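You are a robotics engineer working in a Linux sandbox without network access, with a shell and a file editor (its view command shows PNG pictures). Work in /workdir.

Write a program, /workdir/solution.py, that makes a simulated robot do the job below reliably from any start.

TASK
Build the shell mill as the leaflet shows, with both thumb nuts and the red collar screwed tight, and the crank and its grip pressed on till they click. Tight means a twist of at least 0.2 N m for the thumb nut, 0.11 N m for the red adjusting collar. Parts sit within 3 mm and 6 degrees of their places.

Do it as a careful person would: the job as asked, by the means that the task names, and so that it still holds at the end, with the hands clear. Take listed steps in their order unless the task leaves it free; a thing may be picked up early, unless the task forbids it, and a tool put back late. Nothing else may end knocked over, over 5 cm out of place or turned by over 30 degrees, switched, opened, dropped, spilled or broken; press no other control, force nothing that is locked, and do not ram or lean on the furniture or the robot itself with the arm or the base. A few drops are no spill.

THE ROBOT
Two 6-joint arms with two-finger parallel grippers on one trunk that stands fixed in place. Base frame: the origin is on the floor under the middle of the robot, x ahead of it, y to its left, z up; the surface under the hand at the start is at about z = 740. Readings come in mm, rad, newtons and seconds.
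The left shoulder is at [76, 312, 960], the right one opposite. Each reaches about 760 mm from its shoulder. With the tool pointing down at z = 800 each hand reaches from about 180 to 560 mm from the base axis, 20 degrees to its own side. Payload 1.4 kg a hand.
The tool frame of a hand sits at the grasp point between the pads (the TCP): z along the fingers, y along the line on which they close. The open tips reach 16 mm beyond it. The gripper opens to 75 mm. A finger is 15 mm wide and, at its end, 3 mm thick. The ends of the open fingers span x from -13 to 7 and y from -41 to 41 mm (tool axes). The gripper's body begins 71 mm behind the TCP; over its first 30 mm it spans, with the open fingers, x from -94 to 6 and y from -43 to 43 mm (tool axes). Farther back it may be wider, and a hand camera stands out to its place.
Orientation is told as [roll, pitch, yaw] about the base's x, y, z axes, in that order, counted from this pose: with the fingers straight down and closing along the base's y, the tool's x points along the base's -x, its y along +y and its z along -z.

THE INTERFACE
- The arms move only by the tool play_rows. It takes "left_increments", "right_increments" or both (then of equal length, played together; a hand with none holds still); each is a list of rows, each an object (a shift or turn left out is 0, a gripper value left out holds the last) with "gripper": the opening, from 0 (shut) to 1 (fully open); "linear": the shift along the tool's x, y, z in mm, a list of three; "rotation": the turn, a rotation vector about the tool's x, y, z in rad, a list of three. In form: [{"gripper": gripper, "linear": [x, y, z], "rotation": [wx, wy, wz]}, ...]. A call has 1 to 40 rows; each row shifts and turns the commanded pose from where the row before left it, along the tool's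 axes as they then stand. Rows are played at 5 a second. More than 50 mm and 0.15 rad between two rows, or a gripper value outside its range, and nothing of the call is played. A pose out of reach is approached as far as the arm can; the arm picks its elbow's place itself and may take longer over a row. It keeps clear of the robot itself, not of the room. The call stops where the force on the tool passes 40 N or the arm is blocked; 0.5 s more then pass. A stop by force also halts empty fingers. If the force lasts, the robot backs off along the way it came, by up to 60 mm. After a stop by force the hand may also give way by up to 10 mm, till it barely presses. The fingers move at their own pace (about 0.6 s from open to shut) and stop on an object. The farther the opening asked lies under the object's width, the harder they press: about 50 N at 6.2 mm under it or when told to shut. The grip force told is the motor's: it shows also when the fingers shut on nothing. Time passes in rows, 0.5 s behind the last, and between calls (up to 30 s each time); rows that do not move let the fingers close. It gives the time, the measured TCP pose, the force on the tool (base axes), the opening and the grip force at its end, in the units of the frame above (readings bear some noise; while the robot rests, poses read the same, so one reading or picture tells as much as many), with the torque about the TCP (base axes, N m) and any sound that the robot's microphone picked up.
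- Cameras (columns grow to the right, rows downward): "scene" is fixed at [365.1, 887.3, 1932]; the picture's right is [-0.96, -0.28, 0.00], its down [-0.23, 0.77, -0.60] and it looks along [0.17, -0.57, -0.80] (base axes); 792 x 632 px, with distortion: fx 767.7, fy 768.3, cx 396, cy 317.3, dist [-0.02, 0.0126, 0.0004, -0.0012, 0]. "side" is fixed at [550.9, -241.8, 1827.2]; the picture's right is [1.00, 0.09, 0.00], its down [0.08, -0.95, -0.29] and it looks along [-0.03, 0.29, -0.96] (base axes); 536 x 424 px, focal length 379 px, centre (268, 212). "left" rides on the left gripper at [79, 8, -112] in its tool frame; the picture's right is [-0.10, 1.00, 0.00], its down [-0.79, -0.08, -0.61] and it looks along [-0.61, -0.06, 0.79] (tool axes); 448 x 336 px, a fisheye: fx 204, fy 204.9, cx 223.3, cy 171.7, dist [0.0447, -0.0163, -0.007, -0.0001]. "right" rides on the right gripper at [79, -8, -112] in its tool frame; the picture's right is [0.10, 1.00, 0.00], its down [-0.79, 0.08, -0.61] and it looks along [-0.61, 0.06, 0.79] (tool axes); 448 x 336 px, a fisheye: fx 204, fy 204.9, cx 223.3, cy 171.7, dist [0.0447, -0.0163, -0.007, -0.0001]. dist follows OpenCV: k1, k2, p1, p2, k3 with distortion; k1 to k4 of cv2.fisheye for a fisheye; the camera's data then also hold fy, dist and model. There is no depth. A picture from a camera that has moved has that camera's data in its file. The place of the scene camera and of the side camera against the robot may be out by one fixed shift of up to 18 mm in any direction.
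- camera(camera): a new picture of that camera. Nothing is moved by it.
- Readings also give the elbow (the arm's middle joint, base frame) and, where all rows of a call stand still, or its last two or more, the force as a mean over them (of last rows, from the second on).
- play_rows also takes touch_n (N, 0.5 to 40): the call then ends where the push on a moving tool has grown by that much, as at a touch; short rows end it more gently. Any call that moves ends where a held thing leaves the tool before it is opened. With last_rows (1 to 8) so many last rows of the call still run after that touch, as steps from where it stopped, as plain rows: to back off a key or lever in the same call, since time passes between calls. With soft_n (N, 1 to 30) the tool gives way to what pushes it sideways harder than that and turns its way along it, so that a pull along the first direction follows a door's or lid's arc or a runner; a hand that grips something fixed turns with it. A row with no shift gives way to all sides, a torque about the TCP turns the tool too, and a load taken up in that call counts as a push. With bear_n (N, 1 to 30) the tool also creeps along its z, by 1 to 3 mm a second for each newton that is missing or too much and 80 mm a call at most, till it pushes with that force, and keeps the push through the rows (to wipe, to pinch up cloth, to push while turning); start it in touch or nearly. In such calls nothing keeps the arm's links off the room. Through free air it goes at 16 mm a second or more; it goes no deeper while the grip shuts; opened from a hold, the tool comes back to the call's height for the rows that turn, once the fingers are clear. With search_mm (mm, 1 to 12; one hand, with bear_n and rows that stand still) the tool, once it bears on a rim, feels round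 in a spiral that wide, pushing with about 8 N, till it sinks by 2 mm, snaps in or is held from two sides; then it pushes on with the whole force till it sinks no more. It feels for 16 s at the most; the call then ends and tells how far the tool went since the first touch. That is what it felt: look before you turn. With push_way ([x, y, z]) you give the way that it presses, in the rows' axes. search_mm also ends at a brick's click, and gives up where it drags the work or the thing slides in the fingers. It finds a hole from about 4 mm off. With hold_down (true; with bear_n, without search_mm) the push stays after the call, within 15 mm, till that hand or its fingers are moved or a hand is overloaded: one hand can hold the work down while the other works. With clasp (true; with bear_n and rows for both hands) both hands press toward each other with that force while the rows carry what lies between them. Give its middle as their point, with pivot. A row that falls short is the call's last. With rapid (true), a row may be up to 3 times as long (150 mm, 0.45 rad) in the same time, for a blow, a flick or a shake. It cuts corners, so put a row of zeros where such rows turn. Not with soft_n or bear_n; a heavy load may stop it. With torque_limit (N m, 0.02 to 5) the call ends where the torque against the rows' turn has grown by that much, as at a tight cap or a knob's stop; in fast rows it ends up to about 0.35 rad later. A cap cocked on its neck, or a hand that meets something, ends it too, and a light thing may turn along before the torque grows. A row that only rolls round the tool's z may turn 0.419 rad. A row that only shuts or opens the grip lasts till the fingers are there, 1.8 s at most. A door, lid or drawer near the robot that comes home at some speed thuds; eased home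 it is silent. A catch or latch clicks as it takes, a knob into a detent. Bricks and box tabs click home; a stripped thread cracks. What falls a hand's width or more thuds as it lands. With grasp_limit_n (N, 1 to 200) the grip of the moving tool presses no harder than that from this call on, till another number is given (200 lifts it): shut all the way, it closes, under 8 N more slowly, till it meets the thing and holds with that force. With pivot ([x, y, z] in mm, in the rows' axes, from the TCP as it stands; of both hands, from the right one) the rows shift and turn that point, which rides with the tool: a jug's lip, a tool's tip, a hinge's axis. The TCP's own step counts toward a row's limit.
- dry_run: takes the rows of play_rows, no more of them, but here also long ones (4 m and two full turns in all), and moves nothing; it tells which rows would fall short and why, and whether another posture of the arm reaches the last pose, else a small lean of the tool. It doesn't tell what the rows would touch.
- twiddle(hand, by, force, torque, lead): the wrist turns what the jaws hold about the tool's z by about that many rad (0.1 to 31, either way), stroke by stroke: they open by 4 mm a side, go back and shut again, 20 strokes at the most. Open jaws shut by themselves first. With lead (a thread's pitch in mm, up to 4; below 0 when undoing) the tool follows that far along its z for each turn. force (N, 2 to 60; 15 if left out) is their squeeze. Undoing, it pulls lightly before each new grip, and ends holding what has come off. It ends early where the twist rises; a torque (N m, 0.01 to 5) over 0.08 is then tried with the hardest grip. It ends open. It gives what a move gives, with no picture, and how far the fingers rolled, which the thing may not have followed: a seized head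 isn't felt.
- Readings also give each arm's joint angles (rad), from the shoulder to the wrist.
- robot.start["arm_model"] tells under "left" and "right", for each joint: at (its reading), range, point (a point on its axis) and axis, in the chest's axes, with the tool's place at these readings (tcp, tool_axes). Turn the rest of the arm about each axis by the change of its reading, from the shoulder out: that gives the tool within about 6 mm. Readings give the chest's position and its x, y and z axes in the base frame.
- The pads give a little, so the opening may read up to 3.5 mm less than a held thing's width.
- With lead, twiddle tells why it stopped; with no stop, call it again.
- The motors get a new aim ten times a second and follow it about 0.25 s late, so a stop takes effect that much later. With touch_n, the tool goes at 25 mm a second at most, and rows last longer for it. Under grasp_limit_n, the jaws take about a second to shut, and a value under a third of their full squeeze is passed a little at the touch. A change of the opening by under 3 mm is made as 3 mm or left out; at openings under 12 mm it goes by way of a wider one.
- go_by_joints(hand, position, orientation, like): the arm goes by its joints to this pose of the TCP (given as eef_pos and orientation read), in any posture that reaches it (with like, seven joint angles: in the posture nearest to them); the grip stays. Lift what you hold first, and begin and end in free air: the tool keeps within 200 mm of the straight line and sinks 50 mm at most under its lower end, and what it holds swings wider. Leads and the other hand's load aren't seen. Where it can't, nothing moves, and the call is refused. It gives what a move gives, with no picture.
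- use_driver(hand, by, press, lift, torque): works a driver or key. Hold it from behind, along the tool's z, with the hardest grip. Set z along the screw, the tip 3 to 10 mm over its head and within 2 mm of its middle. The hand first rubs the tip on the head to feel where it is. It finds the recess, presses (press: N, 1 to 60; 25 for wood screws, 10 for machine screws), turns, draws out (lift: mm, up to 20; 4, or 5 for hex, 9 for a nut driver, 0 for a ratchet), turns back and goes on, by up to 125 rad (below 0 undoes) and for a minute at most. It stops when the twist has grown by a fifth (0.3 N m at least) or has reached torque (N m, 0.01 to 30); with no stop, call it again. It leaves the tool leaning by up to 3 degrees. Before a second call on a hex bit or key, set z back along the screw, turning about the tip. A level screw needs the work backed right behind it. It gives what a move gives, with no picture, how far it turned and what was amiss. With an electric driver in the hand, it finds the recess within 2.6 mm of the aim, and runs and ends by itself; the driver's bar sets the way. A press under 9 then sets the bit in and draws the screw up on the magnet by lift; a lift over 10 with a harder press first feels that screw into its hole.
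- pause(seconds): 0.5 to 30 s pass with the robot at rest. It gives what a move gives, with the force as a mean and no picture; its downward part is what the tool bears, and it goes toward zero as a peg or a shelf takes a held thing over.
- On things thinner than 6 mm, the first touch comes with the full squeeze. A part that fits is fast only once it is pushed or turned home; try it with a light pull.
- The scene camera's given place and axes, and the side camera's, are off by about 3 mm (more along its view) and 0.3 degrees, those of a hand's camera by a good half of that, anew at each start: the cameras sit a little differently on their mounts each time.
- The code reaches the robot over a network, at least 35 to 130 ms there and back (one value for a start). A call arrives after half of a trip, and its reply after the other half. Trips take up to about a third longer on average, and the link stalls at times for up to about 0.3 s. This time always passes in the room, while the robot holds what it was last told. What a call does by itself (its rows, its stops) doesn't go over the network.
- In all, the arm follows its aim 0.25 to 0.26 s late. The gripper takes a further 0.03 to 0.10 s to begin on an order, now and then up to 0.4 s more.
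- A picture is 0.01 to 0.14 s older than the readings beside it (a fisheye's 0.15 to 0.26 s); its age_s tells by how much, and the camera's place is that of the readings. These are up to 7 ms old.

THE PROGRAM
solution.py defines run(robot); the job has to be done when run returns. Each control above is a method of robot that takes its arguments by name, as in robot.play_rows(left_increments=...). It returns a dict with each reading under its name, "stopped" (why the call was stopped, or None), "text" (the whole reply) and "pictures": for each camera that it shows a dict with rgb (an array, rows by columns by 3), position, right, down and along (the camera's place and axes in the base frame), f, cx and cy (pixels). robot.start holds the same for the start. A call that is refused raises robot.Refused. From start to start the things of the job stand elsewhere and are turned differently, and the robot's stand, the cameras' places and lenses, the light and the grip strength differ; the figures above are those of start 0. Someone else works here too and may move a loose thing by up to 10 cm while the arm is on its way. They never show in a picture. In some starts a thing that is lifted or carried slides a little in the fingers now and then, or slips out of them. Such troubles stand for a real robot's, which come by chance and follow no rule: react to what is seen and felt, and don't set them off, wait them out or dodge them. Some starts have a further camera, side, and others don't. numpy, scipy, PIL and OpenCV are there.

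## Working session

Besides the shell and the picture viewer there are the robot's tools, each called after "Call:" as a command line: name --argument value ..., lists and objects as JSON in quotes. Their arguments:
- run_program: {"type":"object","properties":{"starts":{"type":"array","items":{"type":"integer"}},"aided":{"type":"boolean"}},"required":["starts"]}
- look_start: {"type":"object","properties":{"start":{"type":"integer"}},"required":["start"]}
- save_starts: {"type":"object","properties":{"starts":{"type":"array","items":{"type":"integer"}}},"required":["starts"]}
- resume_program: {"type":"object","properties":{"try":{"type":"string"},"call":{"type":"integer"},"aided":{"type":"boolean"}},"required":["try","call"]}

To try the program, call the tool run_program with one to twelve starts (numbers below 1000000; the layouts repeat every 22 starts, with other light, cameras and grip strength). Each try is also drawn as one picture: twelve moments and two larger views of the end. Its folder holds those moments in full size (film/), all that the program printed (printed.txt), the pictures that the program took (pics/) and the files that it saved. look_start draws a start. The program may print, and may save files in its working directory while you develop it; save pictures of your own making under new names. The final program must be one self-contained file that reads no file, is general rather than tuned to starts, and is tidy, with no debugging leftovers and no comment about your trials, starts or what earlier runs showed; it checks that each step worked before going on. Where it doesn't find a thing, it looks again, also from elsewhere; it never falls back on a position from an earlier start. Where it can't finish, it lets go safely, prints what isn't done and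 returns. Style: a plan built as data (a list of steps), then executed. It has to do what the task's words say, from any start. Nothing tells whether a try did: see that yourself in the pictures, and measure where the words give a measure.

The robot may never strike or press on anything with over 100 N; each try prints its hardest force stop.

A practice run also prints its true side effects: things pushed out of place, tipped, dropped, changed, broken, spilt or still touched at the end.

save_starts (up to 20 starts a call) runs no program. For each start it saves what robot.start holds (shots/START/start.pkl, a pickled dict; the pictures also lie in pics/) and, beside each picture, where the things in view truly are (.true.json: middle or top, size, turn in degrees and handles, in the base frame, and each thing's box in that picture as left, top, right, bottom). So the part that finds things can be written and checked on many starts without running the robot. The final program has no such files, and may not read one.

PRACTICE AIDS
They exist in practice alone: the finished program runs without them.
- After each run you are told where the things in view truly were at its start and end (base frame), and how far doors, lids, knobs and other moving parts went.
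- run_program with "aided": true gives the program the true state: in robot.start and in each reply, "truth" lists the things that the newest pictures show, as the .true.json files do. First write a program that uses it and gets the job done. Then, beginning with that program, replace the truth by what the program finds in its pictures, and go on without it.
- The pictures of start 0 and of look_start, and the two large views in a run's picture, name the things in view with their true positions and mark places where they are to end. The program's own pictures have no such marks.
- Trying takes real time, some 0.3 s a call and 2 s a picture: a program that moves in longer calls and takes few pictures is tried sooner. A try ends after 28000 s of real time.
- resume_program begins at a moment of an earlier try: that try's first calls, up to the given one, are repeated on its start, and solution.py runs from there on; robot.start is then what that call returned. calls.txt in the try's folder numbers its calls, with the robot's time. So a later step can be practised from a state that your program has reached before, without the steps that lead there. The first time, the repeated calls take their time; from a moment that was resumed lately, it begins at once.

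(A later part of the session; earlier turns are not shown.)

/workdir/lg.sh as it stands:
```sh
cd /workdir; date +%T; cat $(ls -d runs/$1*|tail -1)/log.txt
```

```bash
cd /workdir && ./lg.sh | cut -c1-260
```

```text
03:30:30
[40] CHECKPOINT b t 58.1 cpu 3
[44] miss [-0.3  -0.1   0.64]
[46] [5, 10, 15, 15, 10, 5, 2, 2] dt 2.1 dq [-0.    0.01  0.    0.04 -0.   -0.01] dtcp 16 drot 0.05 F [3.9, -1.8, 2.7] tip [-0.33  0.01  5.44] t 71.7
[47] [5, 10, 15, 20, 20, 15, 10, 5, 2, 2] dt 2.6 dq [ 0.    0.02  0.01  0.05 -0.   -0.01] dtcp 21 drot 0.07 F [-0.2, 0.0, 0.8] tip [ 1.06 -2.04  4.96] t 74.3
[48] [8, 16, 24, 24, 16, 8, 2, 2] dt 2.2 dq [-0.   -0.    0.02  0.04  0.   -0.01] dtcp 18 drot 0.06 F [3.5, -2.1, -1.0] tip [ 0.23 -0.38  5.16] t 76.5
[49] [10, 20, 30, 20, 10, 2, 2] dt 2.0 dq [-0.01  0.   -0.    0.05 -0.01 -0.01] dtcp 11 drot 0.05 F [0.6, -0.1, -0.6] tip [-1.26 -0.93  5.2 ] t 78.5
[50] [10, 20, 30, 30, 20, 10, 2, 2] dt 2.1 dq [-0.    0.02 -0.    0.06  0.   -0.  ] dtcp 21 drot 0.08 F [-2.9, 1.6, 1.5] tip [ 0.59 -1.27  4.73] t 80.6
[51] [5, 10, 15, 15, 15, 15, 15, 15, 15, 15, 15, 15, 10, 5, 2, 2] dt 3.8 dq [ 0.   -0.    0.    0.04  0.01  0.  ] dtcp 10 drot 0.04 F [-0.3, -0.5, -0.4] tip [-0.47  0.15  4.95] t 84.4
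[52] [5, 10, 15, 20, 20, 20, 20, 20, 20, 20, 20, 20, 15, 10, 5, 2, 2] dt 3.9 dq [ 0.    0.01  0.01  0.03  0.01 -0.  ] dtcp 16 drot 0.05 F [1.4, -0.6, 1.8] tip [ 0.27 -0.12  5.15] t 88.3
[53] STOPPED stopped in row 10 (left hand): the arm was blocked (hand on something outside); the commanded pose is now the measured one
[53] [4, 8, 12, 16, 20, 24, 28, 32, 32, 32, 24, 16, 8, 2, 2] dt 2.5
[53] after dq [0. 0. 0. 0. 0. 0.] dtcp 0 drot 0.00 F [-4.4, 2.2, 3.3] tip [ 5.93 -1.11 11.94] t 90.8
[57] miss [-1.34  1.05  1.65]
[59] [12, 24, 36, 24, 12, 2, 2] dt 2.0 dq [-0.01  0.01  0.01  0.02 -0.01 -0.01] dtcp 14 drot 0.04 F [-5.2, 3.4, 0.7] tip [-2.4  -1.27  5.21] t 99.8
[60] STOPPED stopped in row 2 (left hand): the arm was blocked (hand on something outside); the commanded pose is now the measured one
[60] [7, 14] dt 1.4000000000000057
[60] after dq [0. 0. 0. 0. 0. 0.] dtcp 0 drot 0.00 F [0.0, -0.1, -1.5] tip [ 5.94 -4.72  9.94] t 101.2
[64] miss [-0.04  1.5   0.32]
[66] STOPPED stopped in row 2 (left hand): the arm was blocked (hand on something outside); the commanded pose is now the measured one
[66] [8, 16] dt 1.3999999999999915
[66] after dq [0. 0. 0. 0. 0. 0.] dtcp 0 drot 0.00 F [0.8, 0.4, -1.0] tip [ 5.34 -1.62  9.81] t 108.8
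[70] miss [-1.13  1.07 -1.64]
[72] STOPPED stopped in row 2 (left hand): the arm was blocked (hand on something outside); the commanded pose is now the measured one
[72] [10, 20] dt 1.5999999999999943
[72] after dq [0. 0. 0. 0. 0. 0.] dtcp 0 drot 0.00 F [2.6, -1.4, -0.2] tip [ 4.2  -1.62  9.26] t 116.6
```

```bash
cd /workdir && sed -n 1,120p runs/022*/log.txt | cut -c1-150; cat runs/022*/printed.txt | tail -5
```

```text
[529] CHECKPOINT 13 t 781.9 cpu 0
[529]   stroke left 40.0 24.270422048691767 -64.27042204869176
[532]   hover 0.65
[534]   hover 0.63
[535]   grasp miss [ 0.47  0.75 -5.51]
[536]   grasp miss [-1.99  0.97 -4.47]
[539]   turn 0 0.12 25.5 [-1.35  0.05 -7.5 ] 795.2
[541]   turn 1 0.07 25.5 [-0.48 -0.37 -6.26] 801.7
[543]   turn 2 0.09 25.5 [-2.09  0.95 -7.67] 808.0
[545]   height 7.577774216732678
[546]   turn 3 0.09 25.5 [-1.67 -0.09 -5.65] 815.1
[548]   turn 4 0.09 25.5 [-1.45  0.21 -6.58] 821.6
[550]   turn 5 0.07 25.5 [-0.8  -0.2  -4.16] 828.1
[552]   height 6.640988056535775
[553]   turn 6 0.08 25.5 [-0.53  0.35 -1.71] 835.0
[555]   turn 7 0.11 25.5 [-0.23 -0.13 -3.8 ] 841.5
[557]   turn 8 0.11 25.5 [ 1.12 -0.77 -2.13] 848.2
[559]   height 5.643726940830788
[560]   turn 9 0.1 25.5 [-1.3   0.35 -4.23] 855.4
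[562]   turn 10 0.09 25.5 [-1.44  0.47 -8.  ] 862.0
[564]   turn 11 0.16 25.5 [-0.51  0.56 -5.51] 868.5
[566]   height 4.692458338698884
[567]   turn 12 0.05 25.5 [-1.14  0.08 -4.36] 875.6
[569]   turn 13 0.15 25.5 [ 0.75 -0.74 -2.03] 882.0
[571]   turn 14 0.09 25.5 [-1.75  1.67 -6.64] 888.3
[573]   height 3.7936308809205457
[574]   turn 15 0.06 25.5 [-0.93  0.77 -4.54] 895.1
[576]   turn 16 0.1 25.5 [-0.66  0.6  -5.08] 901.6
[578]   turn 17 0.13 25.5 [-2.15  0.56 -7.85] 908.2
[580]   height 2.788987957779568
[581]   turn 18 0.06 25.5 [ 0.06 -0.37 -0.76] 915.1
[583]   turn 19 0.11 25.5 [ 0.5   0.23 -3.35] 921.7
[585]   turn 20 0.06 25.5 [-0.48 -0.55 -4.02] 928.2
[587]   height 1.7712952449865043
[588]   turn 21 0.18 25.5 [ 0.16 -0.24 -2.13] 935.0
[590]   turn 22 0.08 25.5 [ 0.32 -0.17 -4.92] 941.5
[592]   turn 23 0.13 25.5 [-0.18  0.55 -3.44] 948.0
[594]   height 0.8260640106689152
[595]   turn 24 0.11 25.5 [ 0.07  0.74 -1.87] 954.9
[597]   turn 25 0.23 26.6 [-0.09  1.3  -4.47] 961.9
[599]   height 0.20461983531481565
[602]   tighten 0.3 [-0.11, 0.08, 0.15] [ 0.14 -0.03 -0.42] [-0.42 -0.51  0.28] 26.2
[603]   tighten 0.3 [-0.1, 0.05, 0.15] [ 0.01 -0.01 -0.13] [-0.13 -0.22 -0.19] 26.2
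[604]   tighten 0.4 [-0.16, 0.11, 0.23] [ 0.03 -0.06 -0.42] [-0.18 -0.32  0.01] 26.2
[605]   tighten 0.4 [-0.18, 0.03, 0.21] [ 0.03  0.   -0.24] [ 0.03 -0.23  0.07] 26.2
[606]   tighten 0.5 [-0.13, 0.16, 0.21] [ 0.03  0.03 -0.97] [-0.42 -0.86 -0.06] 26.2
[607]   tighten 0.5 [-0.1, 0.2, 0.21] [ 0.11  0.08 -1.03] [-0.41 -0.68 -0.12] 26.2
[610]   seated [  0.15  57.98 170.11] [-0.16 -0.14  0.  ] 0.6
[610] CHECKPOINT 15 t 977.4 cpu 2
[610]   stroke right 50.0 79.27042204869177 -19.270422048691767
[614]   hover 0.61
[616]   hover 0.55
[617]   grasp miss [0.79 0.33 1.5 ]
[618]   grasp miss [-1.05  0.34  0.48]
[620]   turn 0 0.1 27.3 [ 0.37 -0.57 -1.77] 994.4
[622]   turn 1 0.08 26.6 [ 1.38 -0.49 -2.87] 1001.3
[624]   turn 2 0.12 25.5 [ 0.32 -0.21 -2.09] 1007.8
[626]   height 7.115442580332115
[627]   turn 3 0.11 25.5 [ 1.27 -0.73 -0.9 ] 1015.0
[629]   turn 4 0.11 25.5 [ 1.12 -0.78 -2.  ] 1021.8
[631]   turn 5 0.1 25.5 [-0.28 -0.   -2.61] 1028.6
[633]   height 6.253192059956632
[634]   turn 6 0.12 25.5 [ 1.43 -0.79 -1.4 ] 1035.3
[636]   turn 7 0.08 25.5 [ 1.85 -1.1  -1.78] 1042.2
[638]   turn 8 0.16 25.5 [ 1.42 -0.7  -1.25] 1049.3
[640]   height 5.3669929040075885
[641]   turn 9 0.12 25.5 [-1.87  0.07 -0.49] 1056.0
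[643]   turn 10 0.12 25.5 [ 1.56 -0.45 -2.02] 1062.8
[645]   turn 11 0.09 25.5 [ 1.14 -0.84 -1.69] 1069.6
[647]   height 4.34959478353062
[648]   turn 12 0.11 25.5 [ 0.16 -0.39 -1.14] 1076.4
[650]   turn 13 0.12 25.5 [ 0.36 -0.55 -0.33] 1083.2
[652]   turn 14 0.11 25.5 [ 1.23 -0.62 -2.74] 1089.2
[654]   height 3.350859229095363
[655]   turn 15 0.14 25.5 [ 1.71 -1.   -0.69] 1096.7
[657]   turn 16 0.13 25.5 [ 0.11 -0.44 -1.35] 1103.0
[659]   turn 17 0.16 25.5 [-0.96 -0.46 -1.81] 1110.0
[661]   height 2.415725029908799
[662]   turn 18 0.28 26.2 [ 0.62 -0.24 -0.54] 1117.4
[664]   height 1.9587140767531537
[665]   turn 19 0.11 27.3 [ 0.6  -0.65 -0.55] 1124.3
[667]   turn 20 0.1 27.3 [-1.19  0.05 -0.68] 1131.6
[669]   height 1.7384821316301213
[670] STOPPED stopped in row 8 (right hand): the held thing left the tool; the commanded pose is now the measured one
[670] ^^^^^^^^^^^^^^^^^^^^^^^^^^^^^^^^^^^^^^^^^^^^^^^^^^^^^^^^^^^^^^^^^^^^
  File "solution.py", line 2293, in play
    def play(a,*x,**k): flush(WW[0]);return _play(a,*x,**k)
                                            ~~~~~^^^^^^^^^^
  File "solution.py", line 862, in play
    raise Setback(f"the {self.name} arm was stopped: {self.reply['stopped']}")
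<run_path>.Setback: the right arm was stopped: stopped in row 8 (right hand): the held thing left the tool; the commanded pose is now the measured one

[670] CHECKPOINT fail15 t 1138.9 cpu 3
[672] CHECKPOINT 17 t 1143.9 cpu 3
[672]   stroke left 55.0 24.270422048691767 -74.27042204869176
[675]   hover 0.75
[677]   hover 0.58
[678]   grasp miss [3.41 1.19 4.12]
[679]   grasp miss [2.54 0.58 3.38]
[682]   turn 0 0.07 37.4 [ 0.62 -3.44 -7.9 ] 1159.2
[684]   turn 1 0.04 37.4 [ 0.78 -3.12 -6.53] 1165.2
[686]   turn 2 0.1 36.8 [ 0.69 -2.71 -7.11] 1171.3
[688]   height 3.366166199391955
[689]   turn 3 0.06 36.8 [ 0.13 -3.04 -4.05] 1177.6
[691]   turn 4 0.08 37.4 [-0.09 -1.95 -4.69] 1183.6
[693]   turn 5 0.04 37.4 [ 0.8  -3.28 -2.27] 1189.5
[695]   height 1.866237637068707
[696]   turn 6 0.17 36.4 [ 0.02 -3.14 -2.41] 1195.8
[698]   turn 7 0.23 37.4 [-0.82  0.36 -1.15] 1201.7
[700]   height 0.812721459895215
[703]   tighten 0.2 [0.11, 0.03, 0.26] [ 0.06 -0.03 -0.06] [-0.01 -0.4  -0.2 ] 37.1
[704]   tighten 0.2 [0.04, 0.04, 0.18] [ 0.01 -0.   -0.05] [-0.15 -0.18  0.09] 37.1
[705]   tighten 0.3 [0.03, 0.09, 0.23] [ 0.01 -0.   -0.07] [-0.14 -0.17 -0.  ] 37.1
[706]   tighten 0.3 [-0.03, -0.02, 0.18] [ 0. -0. -0.] [ 0. -0. -0.] 37.1
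[707]   tighten 0.4 [-0.07, -0.14, 0.29] [ 0.01 -0.   -0.11] [-0.17 -0.14  0.09] 37.1
[708]   tighten 0.5 [-0.09, -0.14, 0.43] [-0.01  0.    0.  ] [-0.06 -0.12  0.  ] 37.1
[709]   tighten 0.6 [-0.12, -0.14, 0.5] [ 0.01 -0.   -0.06] [-0.03 -0.06 -0.  ] 37.1
[710]   tighten 0.8 [0.01, -0.13, 0.66] [-0.04  0.03 -0.23] [-0.29 -0.41  0.08] 37.1
[711]   tighten 1 [-0.11, -0.07, 0.77] [ 0.02 -0.   -0.18] [-0.16 -0.23 -0.01] 37.1
[714]   seated [  0.07  -0.28 173.12] [-0.25 -0.47  0.  ] 0.61
```

```bash
cd /workdir && cat src/find.py src/cam.py; sed -n 255,272p src/plan.py
```

```text
# ---------------------------------------------------------------- finding loose parts

# Mean and spread of log(red / green), log(blue / green) and log(green), counted from the board's colour.
PAINTS = {
    "board": ((0.0, 0.0, 0.0), (0.04, 0.045, 0.18)),
    "table": ((0.13, -0.13, -0.28), (0.05, 0.08, 0.18)),
    "wood": ((0.18, -0.2, -0.45), (0.09, 0.11, 0.45)),
    "steel": ((-0.05, 0.12, -0.4), (0.11, 0.18, 0.5)),
    "grey": ((-0.16, 0.31, -0.3), (0.07, 0.09, 0.35)),
    "white": ((-0.16, 0.28, 0.35), (0.08, 0.1, 0.3)),
    "brass": ((0.14, -0.72, -0.45), (0.12, 0.24, 0.5)),
    "yellow": ((-0.01, -0.5, 0.05), (0.06, 0.2, 0.3)),
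    "orange": ((0.45, -0.36, -0.35), (0.12, 0.16, 0.4)),
    "red": ((0.8, 0.12, -0.8), (0.2, 0.12, 0.4)),
    "green": ((-0.68, -0.1, -0.7), (0.25, 0.09, 0.45)),
    "blue": ((-0.35, 0.65, -0.8), (0.15, 0.2, 0.4)),
}
PAINT = {name: index for index, name in enumerate(PAINTS)}
BENCH = np.array([[-276.0, -600.0], [260.0, 560.0]])
COMPASS = np.array([swung(swung(*np.eye(3)[:2], 2.39996 * k)[0], UP, math.asin(k / 60))[0] for k in np.arange(-59.5, 60)])
EDGE_SAMPLES, PAINT_SAMPLES = 44, 16


def lattice(low, high, step):
    """Points of a level grid, as an array of rows by columns by 3."""
    x, y = np.meshgrid(*(np.arange(a, b + 0.1, step) for a, b in zip(low, high)), indexing="ij")
    return np.stack([x, y, 0 * x], -1)


def sample(image, uv, layer=()):
    rows, columns = image.shape[-2:]
    return image[(*layer, *(np.clip(uv[..., k] + 0.5, 0, end - 1).astype(np.int32) for k, end in ((1, rows), (0, columns))))]


@cache
def aspects(shape):
    """For each direction of the compass: points on edges, points a little along these, and painted points."""
    points, paints, count = [], [], np.arange(300)
    for direction in COMPASS:
        eye = shape.middle + 300 * direction
        edges, ways = shape.edges(eye, 1.5)
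        disc = swung(*np.linalg.svd(direction[None])[2][1:], 2.39996 * count)[0] * np.sqrt(count / 300)[:, None]
        rays = unit(shape.middle + shape.radius * disc - eye)
        depth, solid = shape.cast(eye, rays)
        hits = np.flatnonzero(np.isfinite(depth))
        hits = hits[np.linspace(0, len(hits) - 1, PAINT_SAMPLES).astype(int)]
        pick = np.linspace(0, len(edges) - 1, EDGE_SAMPLES).astype(int)
        points.append(np.vstack([edges[pick], edges[pick] + ways[pick], eye + rays[hits] * depth[hits, None]]))
        paints.append([PAINT[shape.solids[index].paint] for index in solid[hits]])
    return np.array(points, np.float32), np.array(paints)


@dataclass
class Offer:
    """A pose in which a shape may lie."""
    score: float
    shape: Shape
    place: np.ndarray
    doubts: dict

    def meets(self, other):
        return (self.shape.distance(apply(inverse(self.place) @ other.place, other.shape.skin)) < 3).mean() > 0.05


class Chart:
    """A view with the odds of each paint at each pixel, and the pixels that nothing known covers."""

    def __init__(self, world, view):
        self.view, eye = view, view.pose[:3, 3]
        pixels = lattice((0, 0), np.array(view.rgb.shape[:2]) - 1, 2)[..., 1::-1] + 0.5
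        self.rays = view.rays(pixels) @ view.pose[:3, :3].T
        self.open = view.shows(pixels)
        for shape, place in view.hands + [(thing.shape, thing.pose) for thing in world.things]:
            self.cover(shape, place)
        shades = np.log(cv2.GaussianBlur(view.rgb.astype(np.float32), (0, 0), 0.7) + 12)
        uv = view.project(apply(world.mill.pose, lattice(*BOARD, 20).reshape(-1, 3)))
        uv = uv[sample(self.free, uv)]
        if len(uv):
            shades -= np.median(sample(shades.transpose(2, 0, 1), uv, [slice(None)]), 1)
        tints = shades @ np.array([[1, 0, 0], [-1, -1, 1], [0, 1, 0]], np.float32)
        odds = np.array([np.exp(-0.5 * (((tints - np.float32(mean)) / np.float32(spread)) ** 2).sum(-1)) / math.prod(spread)
                         for mean, spread in PAINTS.values()])
        self.paints = (255 * odds / (odds + 0.5 * (odds[0] + odds[1]) + 4)).astype(np.uint8)
        angle, strength = view.edges
        strength = np.clip(strength / 20 - 0.3, 0, 1) * self.free
        total, *aligned = (cv2.GaussianBlur(strength * part, (0, 0), 5) for part in (1, np.cos(2 * angle), np.sin(2 * angle)))
        self.busy = total - 0.75 * np.hypot(*aligned)

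    def cover(self, shape, place):
        eye = apply(inverse(place), self.view.pose[:3, 3])
        self.open[self.open] = np.isinf(shape.cast(eye, self.rays[self.open] @ place[:3, :3])[0])
        self.free = cv2.erode(self.open.repeat(2, 0).repeat(2, 1).astype(np.uint8), np.ones((5, 5))) > 0


class Finder:
    """Finds loose parts in several views by their paint and their edges."""

    def __init__(self, world, views):
        self.world, self.charts = world, [Chart(world, view) for view in views]
        self.grid = apply(world.mill.pose, lattice(*BENCH, 4))
        self.grid[..., 2] = world.floor(self.grid) + 12
        self.pixels = [view.project(self.grid) for view in views]
        self.nearness = [(300 / norm(self.grid - view.pose[:3, 3])) ** 4 for view in views]
        pale = self.from_above([chart.paints[[PAINT["grey"], PAINT["white"]]].max(0) / 255 for chart in self.charts], 1e-3)
        pale = cv2.morphologyEx((pale > 0.5).astype(np.uint8), cv2.MORPH_CLOSE, np.ones((5, 9)))
        _, labels, stats, _ = cv2.connectedComponentsWithStats(cv2.morphologyEx(pale, cv2.MORPH_OPEN, np.ones((9, 19))))
        self.clutter = (labels > 0) & (stats[labels, cv2.CC_STAT_AREA] > 400)

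    def leaflet(self):
        """Along the mill's y: how far behind the mill the table is free."""
        x, y = (np.arange(low, high + 0.1, 4) for low, high in BENCH.T)
        behind = np.where(self.clutter & (x[:, None] > BOARD[1, 0]) & (y > -300), x[:, None], x[-1]).min(0)
        return y, cv2.erode(behind[None], np.ones((1, 11)))[0] - 4

    def weights(self):
        return np.array([sample(chart.free, uv) for chart, uv in zip(self.charts, self.pixels)]) * self.nearness

    def from_above(self, images, caution=0.2):
        """One image for each chart, merged into a map of the bench."""
        weights = self.weights()
        return (weights * [sample(image, uv) for image, uv in zip(images, self.pixels)]).sum(0) / (weights.sum(0) + caution)

    def spots(self, shape, count=3):
        """The places on the bench that look most like a shape, each with the charts that show it best."""
        painted = self.from_above([chart.paints[PAINT[shape.solids[0].paint]] / 255 for chart in self.charts])
        busy = self.from_above([chart.busy for chart in self.charts]) * (1 - cv2.dilate(self.clutter * 1.0, np.ones((13, 13))))
        heat = cv2.GaussianBlur((painted + 0.03) * busy, (0, 0), shape.radius / 10, borderType=cv2.BORDER_CONSTANT)
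        for _ in range(count):
            spot = self.grid.reshape(-1, 3)[heat.argmax()]
            near = norm(self.grid - spot) < 0.7 * shape.radius + 16
            heat[near] = 0
            yield spot, [self.charts[index] for index in np.argsort(-self.weights()[:, near].sum(1))[:3]]

    def lay(self, shape, rest, numbers):
        """Poses on the bench for rows of x, y, yaw and a tilt that counts only across a step."""
        places = pose(yawed(numbers[:, 2]) @ rest, numbers[:, :3] * [1, 1, 0]) @ pose(position=-shape.middle)
        skin = shape.skin[::1 + len(shape.skin) // 70]
        points = apply(places, skin)
        heights = self.world.floor(points)
        slope = ((heights.mean(1, keepdims=True) - heights)[..., None] * points).mean(1).round(3) * [1, 1, 0]
        downhill = np.sign(slope) * (abs(slope) == abs(slope).max(1, keepdims=True))
        rotations = turn(np.cross(UP, downhill) * numbers[:, 3:]) @ places[:, :3, :3]
        places = pose(rotations, numbers[:, :3] * [1, 1, 0]) @ pose(position=-shape.middle)
        points = apply(places, skin)
        return shifted(places, UP * (self.world.floor(points) - points[..., 2]).max(1, keepdims=True))

    @staticmethod
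    def score(shape, places, charts, blur):
        """How well the charts back each of these poses."""
        (points, paints), sums, counts = aspects(shape), 0.0, 0.3
        for chart in charts:
            view = chart.view
            aspect = ((apply(inverse(places), [view.pose[:3, 3]])[:, 0] - shape.middle) @ COMPASS.T).argmax(1)
            local = (inverse(view.pose) @ places).astype(np.float32)
            uv = view.pixels(points[aspect] @ local[:, :3, :3].transpose(0, 2, 1) + local[:, None, :3, 3])
            edges, ahead, painted = np.split(uv, [EDGE_SAMPLES, 2 * EDGE_SAMPLES], 1)
            signs = (view.edge_score(edges, (ahead - edges)[..., ::-1] * [1, -1], blur),
                     sample(chart.paints, painted, [paints[aspect]]) / 255)
            free = sample(chart.free, edges), sample(chart.free, painted)
            sums = sums + np.array([(sign * shown).mean(1) for sign, shown in zip(signs, free)])
            counts = counts + np.array([shown.mean(1) for shown in free])
        edges, paint = sums / counts
        return (edges + 0.02 * blur) * (paint + 0.5)

    def search(self, shape, rest, spot, charts, crowd):
        """The score and the pose of the best fit near a spot, for a shape that lies on one of its sides."""
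        random = self.world.random
        numbers = random.normal([*spot[:2], 0, 0.2], [2 + 0.22 * shape.radius] * 2 + [9, 0.35],
                                (int(crowd * (2 + shape.radius / 8)), 4))
        for blur in (5.0, 2.5, 2.5, 2.5, 1.2, 1.2)[int(shape.radius < 25):]:
            places = self.lay(shape, rest, numbers)
            scores = self.score(shape, places, charts, blur)
            best = numbers[np.argsort(-scores)[:crowd // 5]]
            steps = random.normal(size=(crowd, 4)) * [1, 1, 2 / shape.radius, 2 / shape.radius] * blur * 0.6
            numbers = np.vstack([best, best[(random.random(crowd) ** 2 * len(best)).astype(int)] + steps])
        return scores.max(), places[scores.argmax()]

    def offer(self, shape, place, charts):
        outline = apply(place, shape.middle + (shape.skin - shape.middle) * (1 + 3 / shape.radius))
        loose = np.ptp(self.world.floor(outline)) > 1 or abs(place[2, 2]) < 0.9
        doubts = dict(tilt=5.0, height=1.5) if loose else dict(tilt=0.3, height=0.2)
        place, support = refine([chart.view for chart in charts], shape, place, self.world.things,
                                spreads(yaw=6.0, level=3.0, **doubts))
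        score = (self.score(shape, place[None], charts, 1.2)[0] + support) / 2
        return Offer(score * (0.95 + 0.05 * place[2, 2]), shape, place, doubts)

    def offers(self, kind, count):
        """The best fit of a kind at each of its likeliest spots."""
        tries = [(self.search(kind.shape, rest, spot, charts, 50), rest, spot, charts)
                 for spot, charts in self.spots(kind.shape, count) for rest in kind.rests]
        bar = 0.6 * max(score for (score, _), *_ in tries)
        for (score, place), rest, spot, charts in tries:
            if score > bar:
                yield self.offer(kind.shape, place, charts)
                yield self.offer(kind.shape, self.search(kind.shape, rest, spot, charts, 120)[1], charts)

    def share_out(self, bodies, count, least):
        """Gives each body a site of its own, so that together they fit best."""
        offers = [offer for kind in dict.fromkeys(body.kind for body in bodies) for offer in self.offers(kind, count)]
        sites, best, scores = [], {}, np.zeros((len(bodies), len(offers) + len(bodies)))
        for offer in sorted(offers, key=lambda offer: -offer.score):
            site = next((index for index, first in enumerate(sites) if first.meets(offer)), len(sites))
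            if site == len(sites):
                sites.append(offer)
            for row, body in enumerate(bodies):
                if body.shape is offer.shape:
                    scores[row, site] = best.setdefault((row, site), offer).score
        for row, site in zip(*linear_sum_assignment(-np.maximum(scores, 0.22))):
            body = bodies[row]
            body.score = scores[row, site]
            if body.score > least:
                body.put(best[row, site].place, level=1.5, yaw=120 / body.shape.radius, **best[row, site].doubts)
                for chart in self.charts:
                    chart.cover(body.shape, body.pose)

    def find(self, bodies):
        """Places the large parts first, and among these the clearest first, as each find hides false leads."""
        for radius, count, least in ((30, 4, 0.46), (0, 5, 0.46), (0, 5, 0.36), (0, 5, 0.22)):
            self.share_out([body for body in bodies if not body.known and body.shape.radius > radius], count, least)

# ---------------------------------------------------------------- pictures

BLURS = (5.0, 2.5, 1.2)


class View:
    """A picture with its lens and the pose of its camera (x right, y down, z along)."""

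    def __init__(self, name, picture):
        self.name = name
        self.rgb = np.ascontiguousarray(picture["rgb"])
        axes = np.column_stack([picture["right"], picture["down"], picture["along"]])
        self.told = pose(Rotation.from_matrix(axes).as_matrix(), picture["position"])
        self.pose, self.hands, self.supports = self.told.copy(), [], {}
        self.focal = np.array([picture["f"], picture.get("fy", picture["f"])], float)
        self.centre = np.array([picture["cx"], picture["cy"]], float)
        self.fisheye = picture.get("model") == "fisheye"
        self.dist = np.array(picture.get("dist", np.zeros(5)), float)

    def pixels(self, points):
        """Where points given in the camera's axes fall in the picture."""
        k, xy, z = self.dist, points[..., :2], points[..., 2]
        if self.fisheye:
            r = np.maximum(np.hypot(xy[..., 0], xy[..., 1]), 1e-9)
            t = np.arctan2(r, z)
            s = np.minimum(t * t, 1.9)
            flat = xy * (t * (1 + s * (k[0] + s * (k[1] + s * (k[2] + s * k[3])))) / r)[..., None]
        else:
            x, y = xy[..., 0] / np.maximum(z, 1.0), xy[..., 1] / np.maximum(z, 1.0)
            s = np.minimum(x * x + y * y, 1.5)
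            gain = 1 + s * (k[0] + s * (k[1] + s * k[4]))
            flat = np.stack([x * gain + 2 * k[2] * x * y + k[3] * (s + 2 * x * x),
                             y * gain + 2 * k[3] * x * y + k[2] * (s + 2 * y * y)], -1)
        return flat * self.focal + self.centre

    def rays(self, pixels):
        """Unit directions, in the camera's axes, of the rays through pixels."""
        k, flat = self.dist, (np.asarray(pixels, float) - self.centre) / self.focal
        if self.fisheye:
            bent = np.maximum(np.hypot(flat[..., 0], flat[..., 1]), 1e-9)
            t = bent
            for _ in range(5):
                s = np.minimum(t * t, 1.9)
                t = bent / (1 + s * (k[0] + s * (k[1] + s * (k[2] + s * k[3]))))
            return np.concatenate([flat * (np.sin(t) / bent)[..., None], np.cos(t)[..., None]], -1)
        ray = np.concatenate([flat, np.ones_like(flat[..., :1])], -1)
        for _ in range(4):
            ray[..., :2] += flat - (self.pixels(ray) - self.centre) / self.focal
        return unit(ray)

    def project(self, points):
        return self.pixels(apply(inverse(self.pose), points))

    def slopes(self, points):
        """The pixels of base-frame points and their change with each coordinate (n x 2 x 3)."""
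        uv = self.project(points[:, None] + np.vstack([np.zeros(3), 0.01 * np.eye(3)]))
        return uv[:, 0], (uv[:, 1:] - uv[:, :1]).transpose(0, 2, 1) / 0.01

    def shows(self, uv, margin=3.0):
        inside = np.all((uv > margin) & (uv < np.array(self.rgb.shape[1::-1]) - 1 - margin), -1)
        return inside & (norm(uv - self.centre) < 221 - margin) if self.fisheye else inside

    @cached_property
    def gradient(self):
        smooth = cv2.GaussianBlur(self.rgb.astype(np.float32), (0, 0), 0.6)
        smooth *= 150.0 / np.percentile(smooth[::4, ::4].mean(-1), 80)
        return [cv2.Scharr(smooth, cv2.CV_32F, 1 - k, k, scale=1 / 32) for k in (0, 1)]

    @property
    def edges(self):
        """The direction and the strength of the colour's change at each pixel."""
        gx, gy = self.gradient
        xx, yy, xy = (np.einsum("ijk,ijk->ij", a, b) for a, b in ((gx, gx), (gy, gy), (gx, gy)))
        return 0.5 * np.arctan2(2 * xy, xx - yy), np.sqrt(xx + yy)

    @cached_property
    def edge_maps(self):
        """For each blur and each of eight directions: how near a matching edge is, less the local clutter."""
        angle, strength = self.edges
        thin = cv2.Canny((10 * strength * np.cos(angle)).astype(np.int16),
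                         (10 * strength * np.sin(angle)).astype(np.int16), 60, 110, L2gradient=True) > 0
        weight = thin * np.minimum(strength / 22.0, 1.0)
        maps = {blur: [] for blur in BLURS}
        for k in range(8):
            layer = (weight * np.clip(3.2 * np.cos(2 * angle - k * math.pi / 4) - 1.7, 0, 1)).astype(np.float32)
            for blur in BLURS:
                near = np.minimum(cv2.GaussianBlur(layer, (0, 0), blur) * (2.5 * blur), 1.0)
                maps[blur].append(near - 0.7 * cv2.blur(near, (int(4 * blur) * 2 + 9,) * 2))
        return {blur: (np.array(layers) * 125).astype(np.int8) for blur, layers in maps.items()}

    def edge_score(self, uv, normals, blur):
        """How well picture edges back each of these edge points, for any number of placings."""
        maps = self.edge_maps[blur]
        _, rows, columns = maps.shape
        layer = np.rint(np.arctan2(normals[..., 1], normals[..., 0]) * 8 / math.pi).astype(np.int32) % 8
        u = np.clip(uv[..., 0] + 0.5, 0, columns - 1).astype(np.int32)
        v = np.clip(uv[..., 1] + 0.5, 0, rows - 1).astype(np.int32)
        return maps.ravel()[(layer * rows + v) * columns + u] / np.float32(125)

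    def edge_marks(self, uv, normals, reach):
        """Offsets and weights of the picture's edges that cross each point's normal."""
        steps = np.arange(-reach, reach + 0.1, 0.5)
        line = (uv[:, None] + steps[:, None] * normals[:, None]).astype(np.float32)
        gx, gy = (cv2.remap(g, line[..., 0], line[..., 1], cv2.INTER_CUBIC) for g in self.gradient)
        nx, ny = normals[:, 0, None, None], normals[:, 1, None, None]
        across, along = np.linalg.norm(gx * nx + gy * ny, axis=-1), np.linalg.norm(gy * nx - gx * ny, axis=-1)
        before, here, after = across[:, :-2], across[:, 1:-1], across[:, 2:]
        peak = (here > before) & (here >= after) & (here > 1.8 * along[:, 1:-1])
        offsets = steps[1:-1] + 0.25 * (after - before) / np.maximum(2 * here - before - after, 1e-6)
        order = np.argsort(-here * peak, axis=1)[:, :4]
        weights = peak * np.clip((here - 5.0) / 15.0, 0, 1)
        return np.take_along_axis(offsets * peak, order, 1), np.take_along_axis(weights, order, 1)

                extra = np.where((room > 2.0) & (offs <= stop.slack), 6 / np.maximum(room, 1) - 0.6 + offs / 8, np.inf)
                costs[batch] += extra.min(1)
                shorts[batch] = offs[extra.argmin(1)]
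        self.tables[stop] = np.concatenate([self.grasps.by_family(costs) for costs in self.costs[stop]])

    def chain(self, layers):
        """The cost of the best chain through one stop of each layer, its stops, and the holds between them."""
        reached, trail = np.zeros(len(layers[0])), []
        tables = [np.array([self.tables[stop] for stop in layer]) for layer in layers]
        for before, after in zip(tables, tables[1:]):
            taken = reached[:, None] + before
            left = taken.min(0) + after
            reached = left.min(1)
            trail.append((left.argmin(1), taken.argmin(0)))
        index, holds = [reached.argmin()], []
        for hold_for, stop_for in reversed(trail):
            holds.insert(0, hold_for[index[0]])
            index.insert(0, stop_for[holds[0]])
```

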